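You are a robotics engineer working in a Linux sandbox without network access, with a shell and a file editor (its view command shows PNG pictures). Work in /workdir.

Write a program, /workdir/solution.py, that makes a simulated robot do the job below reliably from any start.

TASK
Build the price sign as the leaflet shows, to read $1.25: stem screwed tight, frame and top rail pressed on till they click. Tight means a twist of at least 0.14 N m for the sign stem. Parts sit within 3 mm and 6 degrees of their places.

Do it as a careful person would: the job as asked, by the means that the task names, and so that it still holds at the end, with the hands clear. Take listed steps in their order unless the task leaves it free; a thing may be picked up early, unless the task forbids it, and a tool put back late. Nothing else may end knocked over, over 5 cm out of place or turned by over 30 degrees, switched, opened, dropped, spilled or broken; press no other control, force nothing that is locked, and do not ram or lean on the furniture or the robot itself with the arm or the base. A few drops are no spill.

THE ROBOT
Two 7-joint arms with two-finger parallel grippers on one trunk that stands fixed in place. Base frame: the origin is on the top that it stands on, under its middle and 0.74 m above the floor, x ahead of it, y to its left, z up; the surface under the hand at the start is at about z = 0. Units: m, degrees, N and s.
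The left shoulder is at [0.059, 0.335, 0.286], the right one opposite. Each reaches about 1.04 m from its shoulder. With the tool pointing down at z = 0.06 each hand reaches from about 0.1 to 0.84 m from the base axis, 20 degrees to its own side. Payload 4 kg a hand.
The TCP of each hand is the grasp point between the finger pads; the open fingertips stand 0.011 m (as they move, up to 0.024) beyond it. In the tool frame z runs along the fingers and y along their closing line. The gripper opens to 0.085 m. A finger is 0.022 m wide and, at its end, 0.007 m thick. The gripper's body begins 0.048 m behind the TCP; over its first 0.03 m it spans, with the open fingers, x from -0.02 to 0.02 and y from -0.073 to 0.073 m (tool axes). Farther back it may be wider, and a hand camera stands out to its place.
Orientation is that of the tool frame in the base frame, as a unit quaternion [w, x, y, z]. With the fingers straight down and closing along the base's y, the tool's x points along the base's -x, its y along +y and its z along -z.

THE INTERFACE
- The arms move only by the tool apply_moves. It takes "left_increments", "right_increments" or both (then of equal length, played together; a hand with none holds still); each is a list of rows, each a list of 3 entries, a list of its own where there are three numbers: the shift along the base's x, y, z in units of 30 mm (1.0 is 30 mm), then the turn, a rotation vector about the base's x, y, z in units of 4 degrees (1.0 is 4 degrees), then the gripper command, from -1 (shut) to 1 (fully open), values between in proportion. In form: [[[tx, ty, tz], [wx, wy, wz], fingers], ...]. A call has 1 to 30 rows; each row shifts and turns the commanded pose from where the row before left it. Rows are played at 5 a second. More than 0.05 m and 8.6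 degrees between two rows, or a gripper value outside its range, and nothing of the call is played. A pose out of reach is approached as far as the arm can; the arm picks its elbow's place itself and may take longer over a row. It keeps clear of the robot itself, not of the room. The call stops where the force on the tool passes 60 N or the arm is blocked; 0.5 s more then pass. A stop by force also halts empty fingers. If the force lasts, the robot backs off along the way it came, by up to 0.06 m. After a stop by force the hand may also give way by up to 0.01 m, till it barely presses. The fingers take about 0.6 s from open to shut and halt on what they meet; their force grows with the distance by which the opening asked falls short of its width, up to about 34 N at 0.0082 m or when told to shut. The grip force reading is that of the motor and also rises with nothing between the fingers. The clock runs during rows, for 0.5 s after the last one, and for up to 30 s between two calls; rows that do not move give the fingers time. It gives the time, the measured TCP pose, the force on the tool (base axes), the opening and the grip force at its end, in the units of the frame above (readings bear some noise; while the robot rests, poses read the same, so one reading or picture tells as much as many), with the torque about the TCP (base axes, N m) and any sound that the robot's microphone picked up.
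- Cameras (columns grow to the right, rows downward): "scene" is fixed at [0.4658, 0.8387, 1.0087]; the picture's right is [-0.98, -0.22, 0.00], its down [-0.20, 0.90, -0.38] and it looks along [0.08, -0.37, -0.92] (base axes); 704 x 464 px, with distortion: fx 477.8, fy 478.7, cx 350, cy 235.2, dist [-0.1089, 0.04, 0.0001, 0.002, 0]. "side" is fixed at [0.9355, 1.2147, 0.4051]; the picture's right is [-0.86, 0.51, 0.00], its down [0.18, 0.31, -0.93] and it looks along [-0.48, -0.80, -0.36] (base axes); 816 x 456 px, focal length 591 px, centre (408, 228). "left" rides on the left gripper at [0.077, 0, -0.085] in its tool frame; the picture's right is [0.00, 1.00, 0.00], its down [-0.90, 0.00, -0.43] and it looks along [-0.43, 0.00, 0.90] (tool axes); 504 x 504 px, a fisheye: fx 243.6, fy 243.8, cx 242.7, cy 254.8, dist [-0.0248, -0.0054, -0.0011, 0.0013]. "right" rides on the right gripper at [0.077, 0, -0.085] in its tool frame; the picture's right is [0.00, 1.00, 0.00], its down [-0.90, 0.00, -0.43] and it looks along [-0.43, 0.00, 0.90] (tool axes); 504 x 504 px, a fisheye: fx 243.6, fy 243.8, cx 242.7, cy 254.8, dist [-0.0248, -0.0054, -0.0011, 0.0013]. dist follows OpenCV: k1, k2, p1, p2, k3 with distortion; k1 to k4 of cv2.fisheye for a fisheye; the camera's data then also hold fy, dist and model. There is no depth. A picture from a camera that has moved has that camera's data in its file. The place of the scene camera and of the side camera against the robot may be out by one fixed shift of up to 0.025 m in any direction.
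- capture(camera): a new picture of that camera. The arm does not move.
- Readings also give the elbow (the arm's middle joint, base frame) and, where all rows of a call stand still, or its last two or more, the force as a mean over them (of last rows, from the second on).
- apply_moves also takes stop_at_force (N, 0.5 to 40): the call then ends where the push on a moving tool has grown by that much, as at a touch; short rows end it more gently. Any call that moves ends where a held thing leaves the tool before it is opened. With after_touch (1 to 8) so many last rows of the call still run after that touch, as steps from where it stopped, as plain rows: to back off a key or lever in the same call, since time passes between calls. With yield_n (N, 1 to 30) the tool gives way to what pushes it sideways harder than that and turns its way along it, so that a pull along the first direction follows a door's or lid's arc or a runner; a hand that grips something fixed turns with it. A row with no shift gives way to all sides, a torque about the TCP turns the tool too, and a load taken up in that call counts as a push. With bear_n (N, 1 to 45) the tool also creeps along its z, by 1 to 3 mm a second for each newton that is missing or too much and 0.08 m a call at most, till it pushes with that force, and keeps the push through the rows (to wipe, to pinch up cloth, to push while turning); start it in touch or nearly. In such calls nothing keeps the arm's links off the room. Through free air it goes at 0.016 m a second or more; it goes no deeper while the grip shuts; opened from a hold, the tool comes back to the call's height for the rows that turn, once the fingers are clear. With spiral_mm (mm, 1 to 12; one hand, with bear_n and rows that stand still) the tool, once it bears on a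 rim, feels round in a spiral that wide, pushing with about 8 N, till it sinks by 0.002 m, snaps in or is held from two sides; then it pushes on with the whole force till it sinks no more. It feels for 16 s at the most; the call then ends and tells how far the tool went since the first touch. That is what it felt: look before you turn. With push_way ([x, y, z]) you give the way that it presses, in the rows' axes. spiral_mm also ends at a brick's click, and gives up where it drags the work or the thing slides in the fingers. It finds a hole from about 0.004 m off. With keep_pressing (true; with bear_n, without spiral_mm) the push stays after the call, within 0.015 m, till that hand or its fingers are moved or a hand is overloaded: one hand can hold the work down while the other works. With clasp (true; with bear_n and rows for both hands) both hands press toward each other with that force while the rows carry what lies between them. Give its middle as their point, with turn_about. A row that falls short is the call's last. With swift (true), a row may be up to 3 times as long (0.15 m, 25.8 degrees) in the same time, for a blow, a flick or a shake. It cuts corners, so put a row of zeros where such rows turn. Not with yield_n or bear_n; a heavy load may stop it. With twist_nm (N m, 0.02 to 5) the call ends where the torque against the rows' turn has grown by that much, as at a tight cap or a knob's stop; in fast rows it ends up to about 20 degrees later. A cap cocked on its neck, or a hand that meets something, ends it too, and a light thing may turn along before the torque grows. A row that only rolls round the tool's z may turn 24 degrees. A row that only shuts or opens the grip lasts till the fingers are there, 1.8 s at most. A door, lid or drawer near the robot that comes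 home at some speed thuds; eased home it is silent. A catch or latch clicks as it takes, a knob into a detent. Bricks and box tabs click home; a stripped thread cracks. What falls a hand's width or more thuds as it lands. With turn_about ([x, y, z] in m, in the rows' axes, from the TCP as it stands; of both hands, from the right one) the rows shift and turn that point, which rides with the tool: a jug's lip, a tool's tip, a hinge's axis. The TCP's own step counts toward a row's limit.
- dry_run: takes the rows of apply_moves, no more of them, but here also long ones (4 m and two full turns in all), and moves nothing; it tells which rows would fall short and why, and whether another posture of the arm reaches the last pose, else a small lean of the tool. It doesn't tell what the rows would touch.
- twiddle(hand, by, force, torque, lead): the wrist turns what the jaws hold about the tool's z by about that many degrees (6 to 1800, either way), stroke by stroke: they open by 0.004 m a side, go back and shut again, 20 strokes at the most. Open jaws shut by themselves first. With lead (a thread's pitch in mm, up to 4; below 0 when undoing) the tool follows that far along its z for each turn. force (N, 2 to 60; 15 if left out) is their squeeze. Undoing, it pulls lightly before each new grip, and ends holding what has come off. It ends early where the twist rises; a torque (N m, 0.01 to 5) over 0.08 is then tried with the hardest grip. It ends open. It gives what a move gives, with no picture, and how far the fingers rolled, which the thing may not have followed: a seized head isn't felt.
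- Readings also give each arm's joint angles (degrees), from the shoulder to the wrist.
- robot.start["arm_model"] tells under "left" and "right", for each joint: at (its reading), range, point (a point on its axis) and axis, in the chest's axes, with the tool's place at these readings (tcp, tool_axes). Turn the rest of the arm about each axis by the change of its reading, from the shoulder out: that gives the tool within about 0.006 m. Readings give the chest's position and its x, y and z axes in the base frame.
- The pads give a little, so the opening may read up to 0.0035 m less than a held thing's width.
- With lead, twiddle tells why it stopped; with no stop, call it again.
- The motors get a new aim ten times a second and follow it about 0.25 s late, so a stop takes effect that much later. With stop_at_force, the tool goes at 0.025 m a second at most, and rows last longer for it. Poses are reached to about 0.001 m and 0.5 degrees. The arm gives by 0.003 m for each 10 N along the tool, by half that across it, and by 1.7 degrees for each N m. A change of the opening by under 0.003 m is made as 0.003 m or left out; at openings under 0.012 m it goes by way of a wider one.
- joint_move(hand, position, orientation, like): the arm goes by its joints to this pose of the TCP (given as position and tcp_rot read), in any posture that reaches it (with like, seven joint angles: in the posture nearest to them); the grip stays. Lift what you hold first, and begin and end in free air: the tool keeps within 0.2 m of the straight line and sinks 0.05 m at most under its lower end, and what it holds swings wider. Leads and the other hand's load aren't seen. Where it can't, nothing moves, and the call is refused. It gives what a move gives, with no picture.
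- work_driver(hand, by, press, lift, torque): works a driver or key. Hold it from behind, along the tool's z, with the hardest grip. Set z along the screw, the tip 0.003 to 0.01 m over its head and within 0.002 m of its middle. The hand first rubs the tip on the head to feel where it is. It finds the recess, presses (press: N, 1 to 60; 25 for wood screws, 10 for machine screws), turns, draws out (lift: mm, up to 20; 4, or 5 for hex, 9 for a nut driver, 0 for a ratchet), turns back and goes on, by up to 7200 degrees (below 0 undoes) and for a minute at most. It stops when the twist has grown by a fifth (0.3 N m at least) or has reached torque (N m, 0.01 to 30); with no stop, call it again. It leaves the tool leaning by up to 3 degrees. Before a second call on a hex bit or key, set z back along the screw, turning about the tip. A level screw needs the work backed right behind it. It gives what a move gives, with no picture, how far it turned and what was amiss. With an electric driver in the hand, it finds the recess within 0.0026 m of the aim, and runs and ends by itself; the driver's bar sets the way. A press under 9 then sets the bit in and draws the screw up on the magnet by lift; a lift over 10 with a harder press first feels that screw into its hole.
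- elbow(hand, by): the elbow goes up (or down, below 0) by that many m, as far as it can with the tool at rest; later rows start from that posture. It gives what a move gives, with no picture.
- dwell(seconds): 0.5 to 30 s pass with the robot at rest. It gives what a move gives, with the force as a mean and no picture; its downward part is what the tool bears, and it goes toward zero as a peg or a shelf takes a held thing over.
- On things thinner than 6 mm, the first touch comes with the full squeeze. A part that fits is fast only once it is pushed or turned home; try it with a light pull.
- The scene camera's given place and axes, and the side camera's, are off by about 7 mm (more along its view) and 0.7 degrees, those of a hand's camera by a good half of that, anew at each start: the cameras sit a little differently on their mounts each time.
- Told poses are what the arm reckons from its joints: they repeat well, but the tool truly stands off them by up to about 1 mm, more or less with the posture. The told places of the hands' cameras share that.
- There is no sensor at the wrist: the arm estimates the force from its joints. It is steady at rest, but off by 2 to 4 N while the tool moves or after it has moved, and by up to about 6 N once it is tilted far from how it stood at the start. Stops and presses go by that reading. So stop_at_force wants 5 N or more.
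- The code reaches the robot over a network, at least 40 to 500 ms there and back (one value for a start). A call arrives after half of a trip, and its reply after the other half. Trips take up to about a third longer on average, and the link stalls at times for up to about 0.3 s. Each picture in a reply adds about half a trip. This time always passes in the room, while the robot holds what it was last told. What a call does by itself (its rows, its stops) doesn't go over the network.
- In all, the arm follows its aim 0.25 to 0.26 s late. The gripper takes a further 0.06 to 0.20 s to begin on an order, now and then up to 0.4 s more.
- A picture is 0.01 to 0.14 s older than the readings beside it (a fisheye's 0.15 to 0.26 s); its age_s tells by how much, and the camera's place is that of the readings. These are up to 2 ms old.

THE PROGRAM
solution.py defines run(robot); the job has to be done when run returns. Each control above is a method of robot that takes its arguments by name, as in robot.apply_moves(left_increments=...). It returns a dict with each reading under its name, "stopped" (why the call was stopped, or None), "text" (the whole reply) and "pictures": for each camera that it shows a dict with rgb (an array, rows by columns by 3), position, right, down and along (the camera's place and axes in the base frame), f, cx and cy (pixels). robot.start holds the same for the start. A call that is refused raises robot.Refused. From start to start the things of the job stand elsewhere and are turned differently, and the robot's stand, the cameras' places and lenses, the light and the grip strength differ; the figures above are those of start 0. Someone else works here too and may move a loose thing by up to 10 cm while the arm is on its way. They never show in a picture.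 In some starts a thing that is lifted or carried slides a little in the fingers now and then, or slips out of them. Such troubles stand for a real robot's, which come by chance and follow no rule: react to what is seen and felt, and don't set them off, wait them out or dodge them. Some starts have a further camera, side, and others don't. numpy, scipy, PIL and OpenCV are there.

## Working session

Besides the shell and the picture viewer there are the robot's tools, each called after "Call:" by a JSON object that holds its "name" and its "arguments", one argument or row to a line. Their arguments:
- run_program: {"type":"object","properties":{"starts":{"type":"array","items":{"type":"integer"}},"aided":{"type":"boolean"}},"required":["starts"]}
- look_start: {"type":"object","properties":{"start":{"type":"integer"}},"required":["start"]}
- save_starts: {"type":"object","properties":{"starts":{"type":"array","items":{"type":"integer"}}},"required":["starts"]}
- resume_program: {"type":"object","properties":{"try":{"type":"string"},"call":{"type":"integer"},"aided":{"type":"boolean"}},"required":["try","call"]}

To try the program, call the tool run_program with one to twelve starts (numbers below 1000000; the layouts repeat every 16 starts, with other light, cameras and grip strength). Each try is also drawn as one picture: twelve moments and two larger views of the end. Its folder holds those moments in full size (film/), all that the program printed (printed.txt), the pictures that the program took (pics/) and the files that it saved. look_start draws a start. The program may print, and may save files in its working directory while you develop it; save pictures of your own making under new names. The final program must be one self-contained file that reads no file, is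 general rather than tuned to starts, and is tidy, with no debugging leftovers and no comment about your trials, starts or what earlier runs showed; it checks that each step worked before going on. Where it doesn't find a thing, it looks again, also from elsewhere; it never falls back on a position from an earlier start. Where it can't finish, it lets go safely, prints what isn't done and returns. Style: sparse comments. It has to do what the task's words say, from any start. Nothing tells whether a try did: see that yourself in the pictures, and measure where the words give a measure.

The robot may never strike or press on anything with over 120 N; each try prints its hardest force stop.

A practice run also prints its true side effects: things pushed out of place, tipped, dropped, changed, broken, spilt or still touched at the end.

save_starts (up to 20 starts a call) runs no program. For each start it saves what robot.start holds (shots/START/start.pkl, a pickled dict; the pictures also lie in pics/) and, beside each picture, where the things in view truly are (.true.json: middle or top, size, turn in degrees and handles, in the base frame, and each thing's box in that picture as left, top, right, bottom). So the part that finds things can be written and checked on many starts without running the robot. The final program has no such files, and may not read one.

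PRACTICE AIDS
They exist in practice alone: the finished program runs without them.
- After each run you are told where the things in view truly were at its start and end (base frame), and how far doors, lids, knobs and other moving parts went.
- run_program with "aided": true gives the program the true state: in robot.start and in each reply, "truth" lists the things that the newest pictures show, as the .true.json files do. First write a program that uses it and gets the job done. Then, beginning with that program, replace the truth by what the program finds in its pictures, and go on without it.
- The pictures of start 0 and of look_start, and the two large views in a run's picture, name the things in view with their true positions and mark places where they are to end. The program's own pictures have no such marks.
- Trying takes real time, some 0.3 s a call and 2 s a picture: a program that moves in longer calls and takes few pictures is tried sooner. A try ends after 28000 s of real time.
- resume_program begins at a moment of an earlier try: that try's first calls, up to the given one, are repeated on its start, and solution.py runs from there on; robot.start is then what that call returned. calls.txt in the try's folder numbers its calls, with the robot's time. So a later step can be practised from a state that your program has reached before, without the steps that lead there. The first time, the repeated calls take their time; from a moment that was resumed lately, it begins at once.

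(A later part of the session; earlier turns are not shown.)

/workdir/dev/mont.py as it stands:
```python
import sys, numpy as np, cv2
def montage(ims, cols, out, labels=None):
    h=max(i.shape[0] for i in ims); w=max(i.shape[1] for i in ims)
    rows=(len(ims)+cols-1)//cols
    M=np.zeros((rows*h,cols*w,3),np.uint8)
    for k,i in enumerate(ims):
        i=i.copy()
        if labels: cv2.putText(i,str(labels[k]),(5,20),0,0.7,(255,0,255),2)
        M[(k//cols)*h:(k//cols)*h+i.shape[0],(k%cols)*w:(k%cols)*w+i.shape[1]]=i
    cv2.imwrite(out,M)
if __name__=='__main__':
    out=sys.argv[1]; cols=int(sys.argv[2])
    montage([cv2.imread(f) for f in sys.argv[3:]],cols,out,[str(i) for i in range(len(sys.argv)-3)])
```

```bash
cd /workdir; cat src/e_arm.py src/f_cell.py; cat dev/build.py dev/rec.py dev/lib.py
```

```text
# ---------------------------------------------------------------- the arms

UPPER_ARM, FOREARM, HAND = 0.4208, 0.3143, 0.3097
OPEN, CARRY_HEIGHT = 0.085, 0.08


class Trouble(Exception):
    """Something went wrong that another attempt may cure."""


class Hand:
    def __init__(self, cell, name):
        self.cell, self.name, self.mount = cell, name, Mount()
        start = cell.reply
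        self.shoulder = np.add(start["chest position"], start["arm_model"][name]["point"][1])
        self.aim, self.opening = self.T, self.reading("width")
        self.load = self.hold = None

    def reading(self, key):
        return np.array(self.cell.reply[f"{self.name}_{key}"])

    @property
    def T(self):
        return pose(self.reading("position"), Rotation.from_quat(np.roll(self.reading("tcp_rot"), -1)).as_matrix())

    def posture(self, T):
        """With the elbow up: how near the arm is to each of its limits (1 at the limit), and the last joint."""
        along = T[..., :3, 2]
        to_wrist = T[..., :3, 3] - HAND * along - self.shoulder
        span, out = np.linalg.norm(to_wrist, axis=-1, keepdims=True), unit(to_wrist)
        a = (UPPER_ARM ** 2 - FOREARM ** 2 + span ** 2) / (2 * span)
        upper = a * out + np.sqrt(np.maximum(UPPER_ARM ** 2 - a * a, 1e-4)) * unit(UP - out * out[..., 2:])
        fore = unit(to_wrist - upper)
        hinge = unit(np.cross(fore, along))
        j5 = angle_about(unit(np.cross(upper, fore)), hinge, fore)
        j7 = angle_about(hinge, -T[..., :3, 1], along)
        return np.abs(np.stack([(span[..., 0] - 0.51) / 0.212, j5 / 125, (angle(fore, along) - 62) / 46, j7 / 150], -1)), j7

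    def strain(self, T):
        """A cost for each pose: small for easy postures, infinite beyond the limits."""
        use = self.posture(T)[0]
        return np.where(use.max(-1) > 1, np.inf, (use ** 4).sum(-1) + 0.3 * use[..., 3] ** 2)

    def body(self, T, width):
        return Body(self.name, gripper_shape(round(float(width), 3), True), T)

    def clearance(self, T, width=None, carrying=True, spare=()):
        """The room round the hand at that pose, and round what it carries."""
        own = [self.body(T, self.reading("width") if width is None else width)]
        if self.load and carrying:
            own.append(Body("load", self.load.shape, T @ self.hold))
        return min(a.clearance(b) for a in own for b in self.cell.obstacles(self) if b not in spare)

    def lowest(self, T):
        corners = self.body(T, self.reading("width")).shape.corners
        if self.load:
            corners = np.vstack([corners, apply(self.hold, self.load.shape.corners)])
        return apply(T, corners)[:, 2].min()

    def leg(self, A, B, margin):
        """A straight, free way from A to B that the joints can follow, or None."""
        if gap(A, B) < (1e-6, 0):
            return []
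        far = np.linalg.norm((A - B)[:2, 3]) > 0.06 and not self.cell.working_close
        for long_way in (False, True):
            steps = between(A, B, 0.028, long_way=long_way)
            use, j7 = self.posture(np.array([A, *steps]))
            if (use <= np.maximum(1.05, use[0] + 0.03)).all() and np.abs(np.diff(j7)).max() < 60:
                if all((not far or self.lowest(T) > CARRY_HEIGHT) and self.clearance(T) > margin for T in steps[::-1]):
                    return [*steps, B]
        return None

    def route(self, goal):
        """The shortest of some ways to the goal, over lifted ends and the middle of the arm's range."""
        start = self.aim
        margin = min(0.02, self.clearance(start), self.clearance(goal)) - 0.002
        middle = self.shoulder * (1, 1, 0) + 0.43 * direction(heading(goal[:3, 3] + start[:3, 3] - 2 * self.shoulder))
        outward = unit((middle - self.shoulder) * (1, 1, 0))
        ends = [[T] + [moved(T, UP * h) for h in (0.03, 0.07, 0.12, 0.2)] + [T @ shift(z=-0.08)] for T in (start, goal)]
        vias = [[]] + [[pose(middle + UP * h, axes(-UP, outward))] for h in (0.25, 0.38)]
        ways = [[start, a, *via, b, goal] for a in ends[0] for via in vias for b in ends[1]]
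        ways.sort(key=lambda way: sum(np.dot(gap(A, B), (1, 0.002)) for A, B in zip(way, way[1:])))
        legs = {}
        for way in ways:
            for A, B in zip(way, way[1:]):
                if (id(A), id(B)) not in legs:
                    legs[id(A), id(B)] = self.leg(A, B, margin)
                if legs[id(A), id(B)] is None:
                    break
            else:
                return [T for A, B in zip(way, way[1:]) for T in legs[id(A), id(B)]]
        return None

    def call(self, control, **arguments):
        """Makes a call that may move this arm, and keeps track of the aim and the load."""
        reply = self.cell.call(control, **arguments)
        if reply["stopped"] or control != "apply_moves":
            self.aim = self.T
        if self.load:
            self.load.T = self.T @ self.hold
        for hand in self.cell.hands:
            if hand.load and hand.opening == 0 and hand.reading("width") < 0.4 * hand.load_width:
                thing, hand.load = hand.load, None
                if not any(h.load is thing for h in self.cell.hands):
                    thing.lost = True
                    raise Trouble(f"the {thing.name} slipped out of the fingers")
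        return reply

    def play(self, poses, **options):
        """Plays the poses as rows, till their end or a stop."""
        fingers = float(np.clip(2 * self.opening / OPEN - 1, -1, 1))
        for first in range(0, len(poses), 30):
            part = [self.aim, *poses[first:first + 30]]
            rows = [[((B - A)[:3, 3] / 0.03).tolist(), (rotvec(B[:3, :3] @ A[:3, :3].T) / 4).tolist(), fingers]
                    for A, B in zip(part, part[1:])]
            self.aim = part[-1]
            reply = self.call("apply_moves", **{self.name + "_increments": rows}, **options)
            if reply["stopped"]:
                break
        return reply

    def go(self, poses):
        """Plays a free move and makes sure that the hand arrives."""
        goal = poses[-1]
        for _ in range(3):
            stopped = self.play([*poses, goal])["stopped"]
            if stopped:
                raise Trouble(f"the {self.name} arm was stopped on its way ({stopped})")
            off, turned = gap(self.T, goal)
            if off < 0.002 and turned < 1.2:
                self.aim = nudged(self.aim, 0.25 * difference(self.aim, self.T))
                return
            self.aim = self.T
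            poses = between(self.aim, goal, 0.02)
        if off > 0.005 or turned > 3:
            raise Trouble(f"the {self.name} arm did not reach its aim")

    def line(self, goal, step=0.012):
        self.go(between(self.aim, goal, step))

    def travel(self, goal):
        way = self.route(goal)
        if way is None:
            raise Trouble(f"the {self.name} arm has no free way")
        self.go(way or [goal])

    def fingers(self, opening):
        self.opening = opening
        self.play([self.aim])

    def look(self):
        picture = self.cell.call("capture", camera=self.name)["pictures"][self.name]
        view = View(picture, float(self.reading("width")), self.mount)
        if self.load:
            self.load.T = view.tool @ self.hold
        return view

    def look_from(self, target, eyes):
        """Takes a picture of the target from the first of these places that the camera can get to."""
        for eye in eyes:
            R = axes(target - eye, direction(17)) @ rot(np.arange(0, 360, 15)[:, None] * UP)
            tilts = np.repeat([10, 25, -8], len(R))
            T = pose(eye, np.tile(R, (3, 1, 1)) @ rot(tilts[:, None] * Y)) @ shift(*-CAMERA[:3, 3])
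            effort = np.array([gap(self.aim, A)[1] for A in T]) / 400
            cost = self.strain(T) + effort + np.abs(tilts - 10) / 60
            for k in np.argsort(cost)[:10]:
                way = self.route(T[k]) if cost[k] < np.inf and self.clearance(T[k]) > 0.015 else None
                if way is not None:
                    self.go(way or [T[k]])
                    return self.look()
        return None


# ---------------------------------------------------------------- the workplace

BENCH = pose((0.55, 0.55, 0), rot([0, 0, 45]))
TOP = Body("bench", Shape([box(1600, (-480, 140), (-40, 0))]), BENCH)
SURROUNDINGS = [TOP, Body("wall", Shape([box(2400, (-500, -400), (0, 1200))]), BENCH),
                Body("stand", Shape([box((-900, -420), (-480, 140), (0, 130))]), BENCH),
                Body("next workplace", Shape([box((400, 900), (-480, 140), (0, 170))]), BENCH)]
UNSEEN = Body("unseen", Shape([box(900, (-400, -130), (0, 275)), box(900, (-130, 140), (0, 200))]), BENCH)


class Cell:
    def __init__(self, robot):
        self.robot, self.reply = robot, dict(robot.start)
        self.things, self.working_close = {}, False
        self.hands = self.left, self.right = Hand(self, "left"), Hand(self, "right")

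    def call(self, control, **arguments):
        try:
            reply = getattr(self.robot, control)(**arguments)
        except self.robot.Refused as refusal:
            raise Trouble(f"a call was refused ({refusal})") from None
        self.reply.update(reply)
        return reply

    def obstacles(self, hand):
        other = self.right if hand is self.left else self.left
        things = [t for t in self.things.values() if t is not hand.load and not t.lost]
        return [*SURROUNDINGS, *things, other.body(other.aim, other.reading("width"))] + [UNSEEN] * (not self.things)

    def survey(self):
        views = []
        for eye, target in (((-250, 120, 400), (-160, -50)), ((-190, -110, 440), (-160, -30)), ((110, -70, 440), (150, -30)),
                            ((210, 130, 390), (150, -50)), ((-30, 230, 360), (-20, -60))):
            eyes = [apply(BENCH, np.multiply(eye, (k, 1, 1)) * MM) for k in (1, 0.8, 0.6)]
            views.append(self.left.look_from(apply(BENCH, np.r_[target, 0] * MM), eyes))
        return [v for v in views if v]
import sys, glob, re
dev = 'final' not in sys.argv
extra = [a for a in sys.argv[1:] if a.endswith('.py')]
s = ''.join(open(f).read() for f in sorted(glob.glob('/workdir/src/*.py')))
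if dev: s += ''.join('\n\n'+open(f).read() for f in extra) + open('/workdir/dev/rec.py').read()
else: s = ''.join(l for l in s.splitlines(True) if not l.rstrip().endswith('#DEV'))
compile(s, 'solution.py', 'exec'); open('/workdir/solution.py', 'w').write(s); print(len(s.splitlines()), 'lines')


_run = run
def run(robot):
    import pickle, traceback, time
    log = []
    def slim(r):
        return {**r, "pictures": {c: {k: v for k, v in p.items() if k != "rgb"} for c, p in r["pictures"].items()}}
    class Proxy:
        start, Refused = robot.start, robot.Refused
        def __getattr__(self, name):
            def f(**kw):
                try:
                    r = getattr(robot, name)(**kw)
                except robot.Refused as e:
                    log.append((name, kw, str(e))); raise
                log.append((name, kw, slim(r))); return r
            return f
    log.append(("start", {}, slim(robot.start)))
    t0 = time.time()
    try:
        _run(Proxy())
    except Exception:
        print(traceback.format_exc())
    finally:
        pickle.dump(log, open("log.pkl", "wb"))
        print("REAL %.0f s, CPU %.0f s" % (time.time() - t0, time.process_time()))
import sys, glob, pickle, json, os, time
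sys.path.insert(0,'/workdir/dev')
for _f in sorted(glob.glob('/workdir/src/*.py')): exec(compile(open(_f).read(),_f,'exec'))
from mont import montage
np.set_printoptions(linewidth=200,precision=2,suppress=True)
def gam(im,g): return (255*(np.clip(im,0,255)/255.)**g).astype(np.uint8)
def zoomv(view,target,fov,size=(700,500),g=0.7,bodies=(),blockers=(),wire=False,up=None,img=None):
    eye=view.T[:3,3]; a=unit(np.array(target)-eye)
    up=view.T[:3,1] if up is None and abs(a[2])>0.97 else (UP if up is None else up)
    r=unit(np.cross(a,up)); d=np.cross(a,r)
    f=size[0]/2/np.tan(np.radians(fov/2)); u,v=np.meshgrid(np.arange(size[0])-size[0]/2,np.arange(size[1])-size[1]/2)
    m=view.project(eye+a+u[...,None]/f*r+v[...,None]/f*d).astype(np.float32)
    im=gam(cv2.remap(view.rgb if img is None else img,m[...,0],m[...,1],cv2.INTER_CUBIC),g)[...,::-1].copy()
    def px(P): q=P-eye; return np.c_[q@r,q@d]/(q@a)[:,None]*f+np.array(size)/2
    for b in bodies:
        if wire:
            s=b.shape; P=apply(b.T,s.points); far=np.linalg.norm(P-eye,axis=1)
            k=((s.side_a*s.side_b).sum(1)<0.85)&(b.entry(eye,unit(P-eye),-0.15*MM)>far-1.2*MM)
            for p in px(P[k]): cv2.circle(im,(int(p[0]*16),int(p[1]*16)),8,(255,255,0),-1,cv2.LINE_AA,4)
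        pts,col,uv,n=outline(b,view,[*bodies,*blockers])
        if len(pts)==0: continue
        off,cl=find_edges(view,col,uv,n,2)
        for p,o,c in zip(px(apply(b.T,pts)),off,cl):
            cv2.circle(im,(int(p[0]*16),int(p[1]*16)),10,(0,255,0) if abs(o)<0.6 and c>.25 else ((255,0,255) if c<=.25 else (0,0,255)),-1,cv2.LINE_AA,4)
    return im
def orthov(view,T,xr,yr,s=5,g=0.6,grid=10):
    xs=np.arange(xr[0],xr[1],1/s); ys=np.arange(yr[1],yr[0],-1/s); u,v=np.meshgrid(xs,ys)
    m=view.project(apply(T,np.stack([u,v,0*u],-1)*MM)).astype(np.float32)
    im=gam(cv2.remap(view.rgb,m[...,0],m[...,1],cv2.INTER_CUBIC),g)[...,::-1].copy()
    for x in range(int(np.ceil(xr[0]/grid))*grid,int(xr[1]),grid):
        for y in range(int(np.ceil(yr[0]/grid))*grid,int(yr[1]),grid):
            cv2.circle(im,(int((x-xr[0])*s),int((yr[1]-y)*s)),1,(255,255,0),-1)
        cv2.putText(im,str(x),(int((x-xr[0])*s)-8,im.shape[0]-3),0,0.35,(255,0,255),1)
    for y in range(int(np.ceil(yr[0]/grid))*grid,int(yr[1]),grid):
        cv2.putText(im,str(y),(0,int((yr[1]-y)*s)+4),0,0.35,(255,0,255),1)
    return im
def truth_of(s):
    T={}
    for f in glob.glob(f'/workdir/shots/{s}/pics/*.true.json'):
        for t in json.load(open(f))['things']: T[t['name']]=t
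    return T
def stand(t,z): return pose([*t['centre'][:2],z],rot([0,0,t['yaw']]))
def loadviews(run,cam='left',mount=None):
    m=mount or Mount()
    return [View(s['pic'],s['rd'][cam+'_width'],m) for s in pickle.load(open(f'/workdir/runs/{run}/shots.pkl','rb')) if s['cam']==cam]
def fitdims(build,P,bodyviews,frees,blockers=(),others=(),views=None,iters=5,reaches=(4,3,2,2,2,2,2,2),sig=2.):
    """GN on shape parameters; correspondences follow the perturbed shape by nearest sample"""
    from scipy.spatial import cKDTree
    keys=list(P); P0=dict(P)
    for it in range(iters):
        sh=build(P)
        for b,_ in bodyviews: b.shape=sh
        for b,vs in bodyviews: 
            fr=[f for f in frees if f.owners[0] is b]
            if fr: fit([b],vs,fr,blockers,(reaches[it],))
        shp=[build({**P,k:P[k]+0.05}) for k in keys]
        rows=[];res=[];W=[]
        for b,vs in bodyviews:
            for v in vs:
                pts,col,uv,n=outline(b,v,blockers)
                if len(pts)<4: continue
                off,cl=find_edges(v,col,uv,n,reaches[it])
                idx=cKDTree(sh.points).query(pts)[1]; J=[]
                for s2 in shp:
                    d,j=cKDTree(s2.points).query(pts,k=4); al=np.abs((s2.along[j]*sh.along[idx][:,None]).sum(2))>0.98
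                    j=j[np.arange(len(j)),al.argmax(1)]; D=s2.points[j]-pts; D-=sh.along[idx]*(D*sh.along[idx]).sum(1)[:,None]
                    D[np.linalg.norm(D,axis=1)>0.2e-3]=0
                    J.append(((v.project(apply(b.T,pts+D))-uv)*n).sum(1)/0.05)
                rows.append(np.array(J).T); res.append(off); W.append(cl/(1+(off/(reaches[it]/2))**2)**2)
        J=np.vstack(rows); r=np.concatenate(res); w=np.concatenate(W)
        H=J.T@(J*w[:,None])+np.eye(len(keys))/sig**2
        st=np.linalg.solve(H,J.T@(w*r)-np.array([P[k]-P0[k] for k in keys])/sig**2)
        for k,s in zip(keys,st): P[k]+=s
    print({k:(round(P[k],2),round(float(s),2)) for k,s in zip(keys,np.sqrt(np.diag(np.linalg.inv(H))))},'rms',np.sqrt((w*r*r).sum()/w.sum()))
    for b,_ in bodyviews: b.shape=build(P)
    return P
def loadlog(run):
    d=glob.glob(f'/workdir/runs/{run}')[0]; log=pickle.load(open(d+'/log.pkl','rb'))
    files={c:sorted(glob.glob(f'{d}/pics/*_{c}.png')) for c in ('left','right','scene','side')}
    k=dict.fromkeys(files,0)
    for name,kw,r in log:
        if isinstance(r,dict):
            for c,p in r['pictures'].items():
                p['rgb']=cv2.imread(files[c][k[c]])[...,::-1].copy(); k[c]+=1
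    return log
def logviews(log,cam='left',mount=None):
    m=mount or Mount(); w=None; out=[]
    for name,kw,r in log:
        if isinstance(r,dict):
            w=r.get(cam+'_width',w)
            if cam in r['pictures']: out.append(View(r['pictures'][cam],w,m)); out[-1].truth={t['name']:t for t in r.get('truth',[])}
    return out
```

```bash
cd /workdir; cat dev/t7.py; echo -----; cat dev/t9.py; echo ------; cat dev/e8.py; echo -----; cat dev/e6.py | head -120; ls runs; ls shots
```

```text
from lib import *
def truthbodies(s):
    T=truth_of(s); B=[]
    for n,sh,z in (('sign foot',FOOT,0),('sign frame',FRAME,.005),('sale flash',FLASH,.007),('numeral block',NUMERAL_BLOCK,0),('fitting block',FITTING_BLOCK,0)):
        if n in T: B.append(Body(n,sh,stand(T[n],z)))
    for n in T:
        if n.endswith('tile'): B.append(Body(n,TILE['red' if 'dollar' in n else 'yellow'],stand(T[n],.005)))
    t=T['top rail']; B.append(Body('top rail',RAIL,pose(t['centre'],rot([0,0,t['yaw']])@rot([t['tilt'],0,0]))@shift(z=-.011)))
    t=T['sign stem']; B.append(Body('sign stem',STEM,pose(t['centre'],axes(direction(t['yaw']),direction(t['yaw']+90)))@shift(z=-.036)))
    return B
RUNS={int(d.split('start')[-1]):os.path.basename(d) for d in glob.glob('/workdir/runs/01[34]_start*')}
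if __name__=='__main__':
    out={}
    for s,r in sorted(RUNS.items()):
        t0=time.time(); m=Mount(); V=logviews(loadlog(r),mount=m); B=truthbodies(s); B0=[b.T for b in B]
        fm=Free(m,[4,4,4,.5,.5,.5],np.eye(4))
        fit(B[:1]+B[-2:-1],V,[fm],B,(10,6,4))
        fr=[fm]+[Free(b,[1,1,0,0,0,1 if 'foot' not in b.name else 0]) for b in B]
        sh=fit(B,V,fr,(),(4,3,2))
        print(s,fm.value,fm.doubt,np.array(list(sh.values())),'%.1fs'%(time.time()-t0)); out[s]=m.T
    pickle.dump(out,open('mounts.pkl','wb'))
    m=Mount(); m.T=out[1]; V=logviews(loadlog(RUNS[1]),mount=m); v=V[-1]
    w=v.gripper.shape; print(fingertip(.0852))
    ims=[]
    for sgn in(-1,1):
        b=Body('gripper',Shape([box(22,(sgn*42.6,sgn*49.6),(11-37.5,11),'black')],1),v.tool)
        g=v.gripper; v.gripper=Body('g',Shape([box(1,1,(-200,-199))]),v.tool)
        ims.append(zoomv(v,apply(v.tool,[0,sgn*.047,-0.005]),30,(600,600),bodies=[b],wire=True,up=-v.T[:3,1],g=0.55))
    cv2.imwrite('m.png',np.hstack(ims))
-----
from t7 import *
LOW,HIGH=np.array([-.42,-.30,0]),np.array([.40,.13,0])
for s,r in sorted(RUNS.items()):
    m=Mount(); V=logviews(loadlog(r),mount=m)[:6]; t0=time.time(); place_camera_by_fingers(V); B={b.name:b for b in truthbodies(s)}; TT=truth_of(s)
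    print(s,'mount',m.T[:3,3]*1000,'%.1f'%(time.time()-t0)); known=[]
    for name,shape,att,top,step in (('leaflet',LEAFLET,[np.eye(4)],.27,.012),('sign foot',FOOT,[np.eye(4)],.03,.004),('sign frame',FRAME,[shift(z=.005)],.12,.004),
        ('numeral block',NUMERAL_BLOCK,[np.eye(4)],.03,.004),('fitting block',FITTING_BLOCK,[np.eye(4)],.03,.004),('sale flash',FLASH,[shift(z=.007)],.09,.004),
        ('top rail',RAIL,[np.eye(4),shift(z=.008)@turn(x=90)],.035,.004),('sign stem',STEM,[shift(z=.012)@turn(x=90),np.eye(4)],.08,.004)):
        t0=time.time(); c=Cloud(V,shape.colour,known,BENCH,LOW-(0,.15*(name=='leaflet'),0),HIGH+UP*top,step); t1=time.time()
        C=search(shape,c,att); t2=time.time(); res=[]
        for T in C:
            b=Body(name,shape,T); sh=fit([b],V,[Free(b,[6,6,0,0,0,4])],known,(8,5,3,2))[name]; res.append((sh,b))
        tc=np.array(TT[name]['centre']) if name in TT else np.zeros(3)
        print('  %-14s'%name,' | '.join('%.2f d%.0f y%.0f'%(sh,1000*np.linalg.norm((b.centre-tc)[:2]),wrap(heading(b.T[:3,2 if 'stem' in name else 0])-TT.get(name,{'yaw':0})['yaw'])) for sh,b in res),'  t %.1f %.1f %.1f'%(t1-t0,t2-t1,time.time()-t2))
        if res: known.append(max(res,key=lambda x:x[0])[1])
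    if len(sys.argv)>1 and s>=int(sys.argv[1]): break
------
def run(robot):
    import time
    c = Cell(robot); t=time.time()
    v = c.survey(); print(len(v), c.reply['t'], time.time()-t)
    T={t['name']:t for t in robot.start['truth']}
    b=np.array(T['numeral block']['centre']); y=T['numeral block']['yaw']
    c.things={'x':Body('x',Shape([box(500,(-400,-130),(0,275)),box(900,(-130,140),(0,120))]),BENCH)}; c.things['x'].lost=False
    print(c.left.look_from(b+UP*0.03,[b+UP*0.03+0.26*direction(y-90+d,50) for d in (0,20,-20)]) is not None)
    print(c.reply['left_joint angles'], c.left.posture(c.left.aim))
-----
def run(robot):
    b=Bot(robot); T={}
    def truth(*ns,cam='right'):
        r=b.cap(cam); t={t['name']:t for t in r['truth']}; T.update(t)
        print('   TRUE',[(n,t[n]['centre'],t[n]['yaw'],t[n]['tilt']) for n in ns if n in t])
        return t
    def show(r):
        b.last=r; print('  ',r['stopped'],'|',[l for l in r['text'].split('\n') if not l.startswith(('right','chest','left_elbow','left_tcp','left joints','left_joint','stop','left_g'))])
    b.g['left']=-0.15
    p,R=b.pose(); b.go(p,down(-135)); b.go(p-[0,0,0.008],down(-135))
    b.width(0)
    still=[[[0,0,0],[0,0,0],-1]]
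    truth('sign stem','sign foot')
    show(b.rows('left',still*3+[[[0,0,0],[0,0,-0.5],-1]]*10,bear_n=10,twist_nm=0.3))
    truth('sign stem','sign foot')
    show(b.rows('left',still*3+[[[0,0,0],[0,0,-0.5],-1]]*10,bear_n=10))
    truth('sign stem','sign foot')
    b.width(0.05); p,R=b.pose(); b.go(p+[0,0,0.1],down(-135))
    show(robot.elbow(hand='left',by=0.3))
    truth('sign stem','sign foot','sign frame',cam='scene')
    f=T['sign frame']; ex=sph(f['yaw'],0); up=np.array([0,0,1.]); c=np.array([*f['centre'][:2],0.005])
    a=np.radians(20); z=unit(-up*np.cos(a)-ex*np.sin(a)); R=frame_zx(z,-ex)
    p=c+up*0.045-z*0.022
    b.width(0.035)
    b.go(p+[0,0,0.1],R); b.cap(tag='above frame'); b.go(p,R); b.width(0); b.go(p+[0,0,0.12],R)
    show(robot.dwell(seconds=1))
    truth('sign frame',cam='scene'); b.cap(tag='held')
    s=np.array([*T['sign stem']['centre'][:2],0.0]); N=rv([0,0,-135-f['yaw']])
    b.go(s+N@(p-c)+[0,0,0.125],N@R); b.go(s+N@(p-c)+[0,0,0.097],N@R); b.cap(tag='over stem')
    truth('sign frame','sign stem')
    show(b.rows('left',still*5,bear_n=8,spiral_mm=4,push_way=[0,0,-1]))
    truth('sign frame','sign stem','sign foot')
    for n in (15,25,35):
        show(b.rows('left',still*5,bear_n=n,push_way=[0,0,-1]))
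        truth('sign frame','sign stem','sign foot')
    b.width(0.035); p,R=b.pose(); b.go(p+[0,0,0.08],R)
    truth('sign frame','sign stem','sign foot')
    b.save()
002_start0
003_start7
004_start7
005_start0
006_start0
007_start0
008_start0
009_start0
010_start0
011_start0
012_start0
013_start0
013_start1
014_start10
014_start13
014_start2
014_start3
014_start4
014_start5
014_start7
014_start8
0
1
10
11
12
13
14
15
2
3
4
5
6
7
8
9
```

View /workdir/start0/pics/000_scene.png

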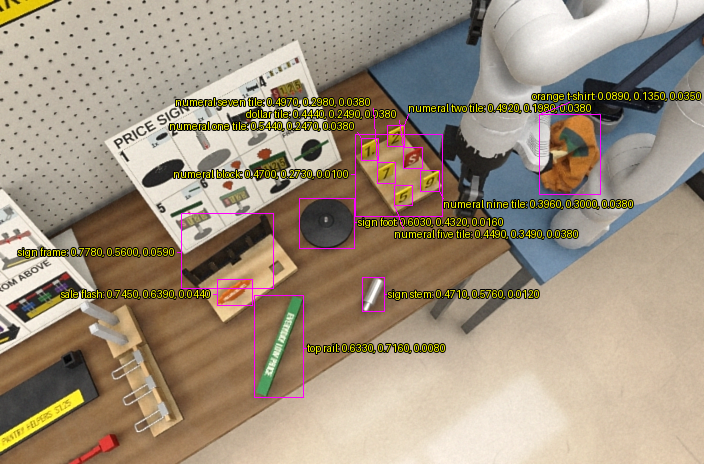

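```bash
cd /workdir; cat dev/e5.py | head -60; echo ----; cut -c1-420 runs/009_start0/printed.txt | head -40; echo ----; cut -c1-520 runs/010_start0/printed.txt | head -40
```

```text
def run(robot):
    b=Bot(robot)
    def truth(*ns):
        r=b.cap('right'); t={t['name']:t for t in r['truth']}
        print('   TRUE',[(t[n]['centre'],t[n]['yaw']) for n in ns if n in t])
        return t
    def show(r):
        b.last=r; print('  ',r['stopped'],'|',[l for l in r['text'].split('\n') if not l.startswith(('right','chest','left_elbow','left_tcp','left joints','left_joint','stop','left_w','left_g'))])
    truth('sign stem','sign foot')
    for tq in (0.15,0.25,0.3,0.4,0.6):
        show(robot.twiddle(hand='left',by=60,force=15,torque=tq,lead=1.25))
        truth('sign stem','sign foot')
----
go l [0.6035 0.4315 0.0748] err [-0.7  0.9 -0.5] 0.38 [-3.8, 46.3, 12.2, 82.2, -10.9, 52.4, -26.3] [0, 52, -35] [-1.2, -1.3, -0.9]
go l [0.6035 0.4315 0.0668] err [ 1.1 -0.6  0.4] 0.55 [-3.9, 47.4, 11.9, 81.5, -10.8, 52.6, -25.9] [0, 51, -35] [-1.4, -0.9, 0.6]
grip 0 0.024 33.4 [-2.6, 0.5, 1.4]
   None | ['t: 182.7', 'left_position: [0.6041, 0.4314, 0.0671]', 'left_force: [-11.8, -0.3, 24.6]', 'left_mean force: [-9.09, 0.24, 17.47]', 'left_still pressing with: 25', 'left_moment: [0.11, 0.11, 0.06]']
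   TRUE [([0.603, 0.432, 0.056], 102.0), ([0.603, 0.432, 0.016], 149.0)]
   None | ['t: 185.0', 'left_position: [0.6043, 0.4318, 0.0656]', 'left_force: [-11.1, 1.0, 24.2]', 'left_mean force: [-11.73, 0.83, 24.12]', 'left_still pressing with: 25', 'left_moment: [-0.01, 0.04, 0.21]']
   TRUE [([0.603, 0.432, 0.056], 102.0), ([0.603, 0.432, 0.016], 149.0)]
   None | ['t: 187.4', 'left_position: [0.6048, 0.4318, 0.0646]', 'left_force: [-9.8, 0.4, 24.0]', 'left_mean force: [-9.49, 0.5, 23.64]', 'left_still pressing with: 25', 'left_moment: [-0.17, 0.1, 0.16]']
   TRUE [([0.603, 0.432, 0.056], 102.0), ([0.603, 0.432, 0.016], 149.0)]
   None | ['t: 189.7', 'left_position: [0.605, 0.4318, 0.0636]', 'left_force: [-10.9, -0.2, 24.6]', 'left_mean force: [-10.4, -0.28, 23.77]', 'left_still pressing with: 25', 'left_moment: [0.21, -0.08, 0.14]']
   TRUE [([0.603, 0.432, 0.056], 102.0), ([0.603, 0.432, 0.016], 149.0)]
   None | ['t: 192.0', 'left_position: [0.6053, 0.4323, 0.0622]', 'left_force: [-11.3, 0.7, 25.1]', 'left_mean force: [-11.08, 0.69, 24.35]', 'left_still pressing with: 25', 'left_moment: [0.05, -0.32, -0.05]']
   TRUE [([0.603, 0.432, 0.056], 102.0), ([0.603, 0.432, 0.016], 148.0)]
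   None | ['t: 194.2', 'left_position: [0.6054, 0.4321, 0.0611]', 'left_force: [-10.7, -0.2, 24.9]', 'left_mean force: [-10.11, -0.06, 23.62]', 'left_still pressing with: 25', 'left_moment: [0.19, -0.37, 0.01]']
   TRUE [([0.603, 0.432, 0.056], 102.0), ([0.603, 0.432, 0.016], 148.0)]
   None | ['t: 196.6', 'left_position: [0.6059, 0.4321, 0.06]', 'left_force: [-9.9, -0.3, 24.4]', 'left_mean force: [-9.79, -0.31, 23.98]', 'left_still pressing with: 25', 'left_moment: [0.05, -0.26, -0.1]']
   TRUE [([0.604, 0.432, 0.056], 102.0), ([0.603, 0.432, 0.016], 148.0)]
   None | ['t: 198.8', 'left_position: [0.606, 0.4322, 0.0589]', 'left_force: [-10.4, -0.6, 24.6]', 'left_mean force: [-10.26, -0.58, 24.23]', 'left_still pressing with: 25', 'left_moment: [0.09, -0.31, -0.19]']
   TRUE [([0.604, 0.432, 0.056], 102.0), ([0.604, 0.432, 0.016], 148.0)]
   None | ['t: 201.1', 'left_position: [0.6061, 0.4322, 0.0586]', 'left_force: [-9.9, -1.0, 25.9]', 'left_mean force: [-9.42, -0.88, 24.94]', 'left_still pressing with: 25', 'left_moment: [0.22, -0.22, 0.11]']
   TRUE [([0.604, 0.432, 0.056], 102.0), ([0.604, 0.432, 0.016], 148.0)]
----
   TRUE [([0.603, 0.432, 0.056], 102.0), ([0.603, 0.432, 0.016], 149.0)]
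   the twist at the wrist rose to the torque asked for | ['t: 186.6', 'left_position: [0.6036, 0.4314, 0.0748]', 'left_force: [-0.8, -2.1, 0.3]', 'left_mean force: [-0.81, -1.95, 0.21]', 'left_moment: [0.3, -0.19, 0.1]', 'fingers rolled: 1.0', 'strokes: 2']
   TRUE [([0.603, 0.431, 0.056], 101.0), ([0.603, 0.431, 0.016], 146.0)]
   the twist at the wrist rose to the torque asked for | ['t: 198.8', 'left_position: [0.6039, 0.431, 0.0748]', 'left_force: [-0.9, -1.2, 0.3]', 'left_mean force: [-0.9, -1.2, 0.18]', 'left_moment: [-0.03, -0.13, -0.03]', 'fingers rolled: 2.0', 'strokes: 2']
   TRUE [([0.603, 0.431, 0.056], 94.0), ([0.603, 0.431, 0.016], 141.0)]
   the twist at the wrist rose to the torque asked for | ['t: 211.1', 'left_position: [0.6041, 0.4312, 0.0744]', 'left_force: [-0.5, -0.3, -1.5]', 'left_mean force: [-0.45, -0.25, -1.58]', 'left_moment: [-0.14, -0.16, -0.23]', 'fingers rolled: 2.0', 'strokes: 2']
   TRUE [([0.603, 0.431, 0.056], 86.0), ([0.603, 0.431, 0.016], 134.0)]
   None | ['t: 219.6', 'left_position: [0.605, 0.4321, 0.0747]', 'left_force: [-0.6, -0.7, 1.0]', 'left_mean force: [-0.81, -0.99, 0.2]', 'left_moment: [-0.23, -0.11, -0.05]', 'fingers rolled: 60.0', 'strokes: 1']
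   TRUE [([0.603, 0.431, 0.056], 60.0), ([0.603, 0.431, 0.016], 109.0)]
   None | ['t: 234.1', 'left_position: [0.6044, 0.4337, 0.0758]', 'left_force: [-0.4, -1.3, 0.2]', 'left_mean force: [-0.48, -2.05, -0.65]', 'left_moment: [0.04, -0.17, -0.05]', 'fingers rolled: 60.0', 'strokes: 2']
   TRUE [([0.603, 0.433, 0.056], 38.0), ([0.603, 0.433, 0.016], 86.0)]
```

```bash
cd /workdir; cat dev/e3.py | tail -32; echo ---; cat dev/e4.py | tail -22;  echo ----; cut -c1-460 runs/007_start0/printed.txt | tail -14; echo ----; cut -c1-460 runs/008_start0/printed.txt | tail -12; echo; cut -c1-400 runs/011_start0/printed.txt | head -12
```

```text
    T={t['name']:t for t in robot.start['truth']}
    def truth(*ns):
        r=b.cap('scene'); t={t['name']:t for t in r['truth']}
        for n in ns: print('TRUE',{k:v for k,v in t.get(n,{}).items() if k!='box'})
        return t
    def show(r):
        b.last=r; print('  ',r['stopped'],'|',[l for l in r['text'].split('\n') if not l.startswith(('right','chest','left_elbow','left_tcp','left joints'))])
    b.go([0.45,0.5,0.25],down(-135))
    b.go([0.36,0.10,0.30],frame_zx(sph(110,-25),sph(110,65)),'right')
    b.go([0.38,0.42,0.12],down(-170)); b.cap('right','hand'); b.go([0.38,0.42,0.12],down(-80)); b.cap('right','hand')
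    c=np.array(T['sign stem']['centre']); a=sph(T['sign stem']['yaw'],0); up=np.array([0,0,1.])
    z=unit(-a*np.sin(np.radians(40))-up*np.cos(np.radians(40)))
    R=frame_zx(z,a); p=c-z*0.016+a*0.006+[0,0,0.004]
    b.go([0.45,0.55,0.15],down(-110)); b.width(0.05)
    b.go(p-z*0.08,R); b.go(p,R); b.width(0.0); b.go(p+[0,0,0.08],R)
    S=np.c_[up,np.cross(a,up),a]; Rs=S.T@R; ps=S.T@(p-(c-a*0.036))
    N=rv([0,0,100]); site=np.array([0.52,0.56,0])
    b.go([0.5,0.56,0.15],down(-100))
    b.go(site+N@ps+[0,0,0.03],N@Rs); b.go(site+N@ps+[0,0,-0.004],N@Rs,stop_at_force=6); show(b.last)
    b.width(0.05); p,R=b.pose(); b.go(p-R[:,2]*0.06,R); b.go(site+[0,0,0.13],down(-135))
    t=truth('sign stem'); c=np.array(t['sign stem']['centre'])
    b.go([c[0],c[1],0.09],down(-135)); b.go([c[0],c[1],0.052],down(-135)); b.cap(tag='standing'); b.width(0); b.go([c[0],c[1],0.095],down(-135))
    f=np.array(T['sign foot']['centre']); b.go([f[0],f[1],0.09],down(-135)); b.cap(tag='over')
    truth('sign stem')
    b.rows('left',[[[0,0,0],[0,0,0],-1]]*5,bear_n=8,spiral_mm=4); show(b.last)
    truth('sign stem','sign foot')
    b.save()
    for k in range(3):
        show(robot.twiddle(hand='left',by=720,force=15,torque=0.2,lead=1.25))
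        truth('sign stem','sign foot')
    b.cap(tag='end')
    b.save()
---
def run(robot):
    b=Bot(robot)
    def truth(*ns):
        r=b.cap('right'); t={t['name']:t for t in r['truth']}
        print('   TRUE',[(t[n]['centre'],t[n]['yaw']) for n in ns if n in t])
        return t
    def show(r):
        b.last=r; print('  ',r['stopped'],'|',[l for l in r['text'].split('\n') if not l.startswith(('right','chest','left_elbow','left_tcp','left joints','left_joint','stop','left_w','left_g'))])
    b.g['left']=-0.15
    p,R=b.pose(); b.go(p,down(-135)); b.go(p-[0,0,0.008],down(-135))
    b.width(0)
    still=[[[0,0,0],[0,0,0],-1]]
    show(b.rows('left',still*3,bear_n=25,keep_pressing=True))
    truth('sign stem','sign foot')
    for k in range(8):
        show(b.rows('left',[[[0,0,0],[0,0,-0.25],-1]]*2+still*2,bear_n=25,keep_pressing=True))
        truth('sign stem','sign foot')
----
go l [0.4  0.36 0.27] err [-0.5  0.3  1.5] 0.29 [-74.9, 34.3, -62.3, 101.5, -9.3, 72.2, 17.9] [-33, 83, 45] [-2.2, -2.3, -2.2]
go l [0.4  0.36 0.27] err [-0.9 -0.2 -0.3] 0.35 [-8.8, 23.9, -47.7, 107.4, 46.6, 89.5, -55.3] [36, 78, -42] [1.4, 1.3, -0.7]
go l [0.6293 0.6812 0.108 ] err [ 0.2  0.8 -0.5] 0.4 [-41.3, 63.9, -32.0, 42.6, 29.0, 79.3, -64.2] [0, 75, -53] [-1.1, -0.9, -1.0]
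go l [0.6293 0.6812 0.026 ] err [-0.   1.   1.7] 0.52 [-41.6, 67.9, -29.5, 48.7, 29.7, 68.7, -66.0] [0, 66, -53] [-0.9, -1.9, 2.0]
grip 0.05 0.05 0.1 [0.3, -0.8, -0.6]
go l [0.6293 0.6812 0.108 ] err [-0.4 -0.2 -0.5] 0.26 [-41.6, 63.5, -32.1, 43.5, 28.6, 78.5, -64.2] [0, 75, -53] [-0.5, -0.6, 0.4]
{'name': 'sign stem', 'centre': [0.471, 0.576, 0.012], 'size': [0.024, 0.024, 0.072], 'yaw': 78.0, 'tilt': 90, 'foot_top_z': [0.0, 0.024]}
go l [0.4803 0.6196 0.099 ] err [ 0.6 -0.2  0.9] 0.14 [-60.9, 60.7, -42.2, 64.9, 18.0, 82.2, -52.6] [-14, 81, -30] [-1.8, -1.8, -2.1]
go l [0.4732 0.5865 0.0265] err [ 0.9 -0.1 -0.6] 0.09 [-60.5, 64.2, -40.5, 74.4, 19.8, 69.8, -54.5] [-16, 69, -29] [-2.0, -0.4, 0.2]
grip 0.0 0.024 33.9 [-0.8, 0.4, 1.7]
go l [0.4732 0.5865 0.1265] err [-0.9 -0.1 -0.5] 0.11 [-61.6, 55.9, -43.6, 71.5, 16.1, 80.1, -55.2] [-15, 80, -32] [-2.3, -1.5, -2.4]
go l [0.4  0.34 0.22] err [-0.7 -0.3 -0.9] 0.12 [-98.1, 12.1, -103.2, 133.4, 29.9, 27.0, -27.0] [-1, 24, 3] [0.9, -0.3, -0.5]
go l [0.38 0.32 0.22] err [1.4 0.  0.2] 0.55 [-82.2, 49.4, -103.6, 124.3, 40.3, 53.3, 21.7] [-33, 50, 103] [-0.3, 0.7, -1.3]
go l [0.38 0.32 0.22] err [-1.1 -0.2 -0.2] 0.28 [-10.0, 19.1, -42.9, 113.2, 36.0, 71.7, -140.2] [25, 65, -128] [-0.1, -0.6, -0.6]
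----
   stopped in row 5 (left hand): it sank and bears again, or is held from two sides; the commanded pose is now the measured one | ['t: 60.6', 'left_position: [0.6026, 0.43, 0.0775]', 'left_force: [-1.1, 0.3, -0.4]', 'left_mean force: [-3.32, 0.39, 5.88]', 'left_moment: [-0.02, 0.0, -0.02]', 'left_width: 0.024', 'left_grasp_force: 33.9', 'left_joint angles: [-7.6, 45.9, 5.0, 81.7, -4.1, 52.5, -31.6]', 'the left tool went since the first touch: [-0.0005, -0.
TRUE {'name': 'sign stem', 'centre': [0.603, 0.432, 0.061], 'size': [0.024, 0.024, 0.072], 'yaw': 101.0, 'tilt': 0, 'foot_top_z': [0.025, 0.097]}
TRUE {'name': 'sign foot', 'centre': [0.603, 0.432, 0.016], 'size': [0.12, 0.12, 0.032], 'yaw': 150.0, 'tilt': 0, 'foot_top_z': [0.0, 0.032]}
   None | ['t: 109.5', 'left_position: [0.6041, 0.4318, 0.0754]', 'left_force: [-0.5, -1.5, -0.8]', 'left_mean force: [-0.46, -1.54, -0.78]', 'left_moment: [0.1, -0.14, 0.03]', 'left_width: 0.0355', 'left_grasp_force: 0.1', 'left_joint angles: [-29.7, 51.4, -35.6, 81.5, 33.2, 56.6, 121.1]', 'stops so far: 1', 'fingers rolled: 720.0', 'strokes: 5']
TRUE {'name': 'sign stem', 'centre': [0.603, 0.432, 0.059], 'size': [0.024, 0.024, 0.072], 'yaw': 100.0, 'tilt': 0, 'foot_top_z': [0.023, 0.095]}
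TRUE {'name': 'sign foot', 'centre': [0.603, 0.432, 0.016], 'size': [0.12, 0.12, 0.032], 'yaw': 150.0, 'tilt': 0, 'foot_top_z': [0.0, 0.032]}
   the twist at the wrist rose to the torque asked for | ['t: 174.6', 'left_position: [0.6036, 0.4317, 0.0748]', 'left_force: [-1.1, -2.2, -0.1]', 'left_mean force: [-0.98, -2.16, -0.19]', 'left_moment: [0.26, -0.28, -0.09]', 'left_width: 0.036', 'left_grasp_force: 0.1', 'left_joint angles: [-19.8, 47.5, -16.4, 81.4, 15.2, 52.9, 63.5]', 'stops so far: 1', 'fingers rolled: 682.0', 'strokes: 6', 'stopped: the twist at the wrist rose to the torque asked for']
TRUE {'name': 'sign stem', 'centre': [0.603, 0.432, 0.056], 'size': [0.024, 0.024, 0.072], 'yaw': 102.0, 'tilt': 0, 'foot_top_z': [0.02, 0.092]}
TRUE {'name': 'sign foot', 'centre': [0.603, 0.432, 0.016], 'size': [0.12, 0.12, 0.032], 'yaw': 149.0, 'tilt': 0, 'foot_top_z': [0.0, 0.032]}
   the twist at the wrist rose to the torque asked for | ['t: 186.8', 'left_position: [0.6037, 0.4315, 0.0747]', 'left_force: [-1.6, -1.4, 0.2]', 'left_mean force: [-1.58, -1.38, 0.2]', 'left_moment: [0.15, -0.31, 0.11]', 'left_width: 0.0352', 'left_grasp_force: 0.1', 'left_joint angles: [-20.4, 47.8, -17.5, 81.1, 16.1, 53.3, 66.9]', 'stops so far: 1', 'fingers rolled: 2.0', 'strokes: 2', 'stopped: the twist at the wrist rose to the torque asked for']
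TRUE {'name': 'sign stem', 'centre': [0.603, 0.431, 0.056], 'size': [0.024, 0.024, 0.072], 'yaw': 98.0, 'tilt': 0, 'foot_top_z': [0.02, 0.092]}
TRUE {'name': 'sign foot', 'centre': [0.603, 0.431, 0.016], 'size': [0.12, 0.12, 0.032], 'yaw': 144.0, 'tilt': 0, 'foot_top_z': [0.0, 0.032]}

go l [0.6035 0.4315 0.0748] err [-0.1 -0.3  0. ] 0.34 [-3.9, 46.3, 12.1, 82.0, -10.8, 52.6, -26.0] [0, 52, -35] [-0.9, -0.8, -1.8]
go l [0.6035 0.4315 0.0668] err [0.6 0.2 0. ] 0.47 [-3.9, 47.4, 12.1, 81.6, -11.1, 52.4, -26.4] [0, 51, -35] [-1.5, -1.0, -0.6]
grip 0 0.024 33.7 [0.5, -2.1, 0.6]
   TRUE [('sign stem', [0.603, 0.431, 0.056], 102.0, 0), ('sign foot', [0.603, 0.431, 0.016], 148.0, 0)]
STOP stopped in row 5 (left hand): the torque grew by the amount asked; the commanded pose is now the measured one
   stopped in row 5 (left hand): the torque grew by the amount asked; the commanded pose is now the measured one | ['t: 183.7', 'left_position: [0.6041, 0.4311, 0.0667]', 'left_force: [0.1, -1.2, 0.5]', 'left_moment: [-0.05, -0.15, -0.04]', 'left_width: 0.024']
   TRUE [('sign stem', [0.603, 0.431, 0.056], 101.0, 0), ('sign foot', [0.603, 0.431, 0.016], 148.0, 0)]
   None | ['t: 187.9', 'left_position: [0.6058, 0.4319, 0.066]', 'left_force: [-1.6, -1.7, 9.3]', 'left_moment: [0.09, -0.19, 0.36]', 'left_width: 0.0231']
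   TRUE [('sign stem', [0.603, 0.431, 0.056], 100.0, 0), ('sign foot', [0.603, 0.431, 0.016], 148.0, 0)]
grip 0.05 0.05 0.1 [-1.1, -1.0, -1.0]
go l [0.6058 0.4319 0.1659] err [-2.1 -0.3 -6.9] 0.64 [-3.9, 40.3, 12.5, 76.4, -9.2, 64.4, -26.9] [0, 65, -35] [0.5, -1.8, -0.1]
   None | ['t: 193.2', 'left_position: [0.6042, 0.4311, 0.1589]', 'left_force: [0.5, -2.0, 0.4]', 'left_moment: [0.11, -0.03, 0.06]', 'left_width: 0.05', 'left hand out of reach, approached as far as the arm can: row 1']
```

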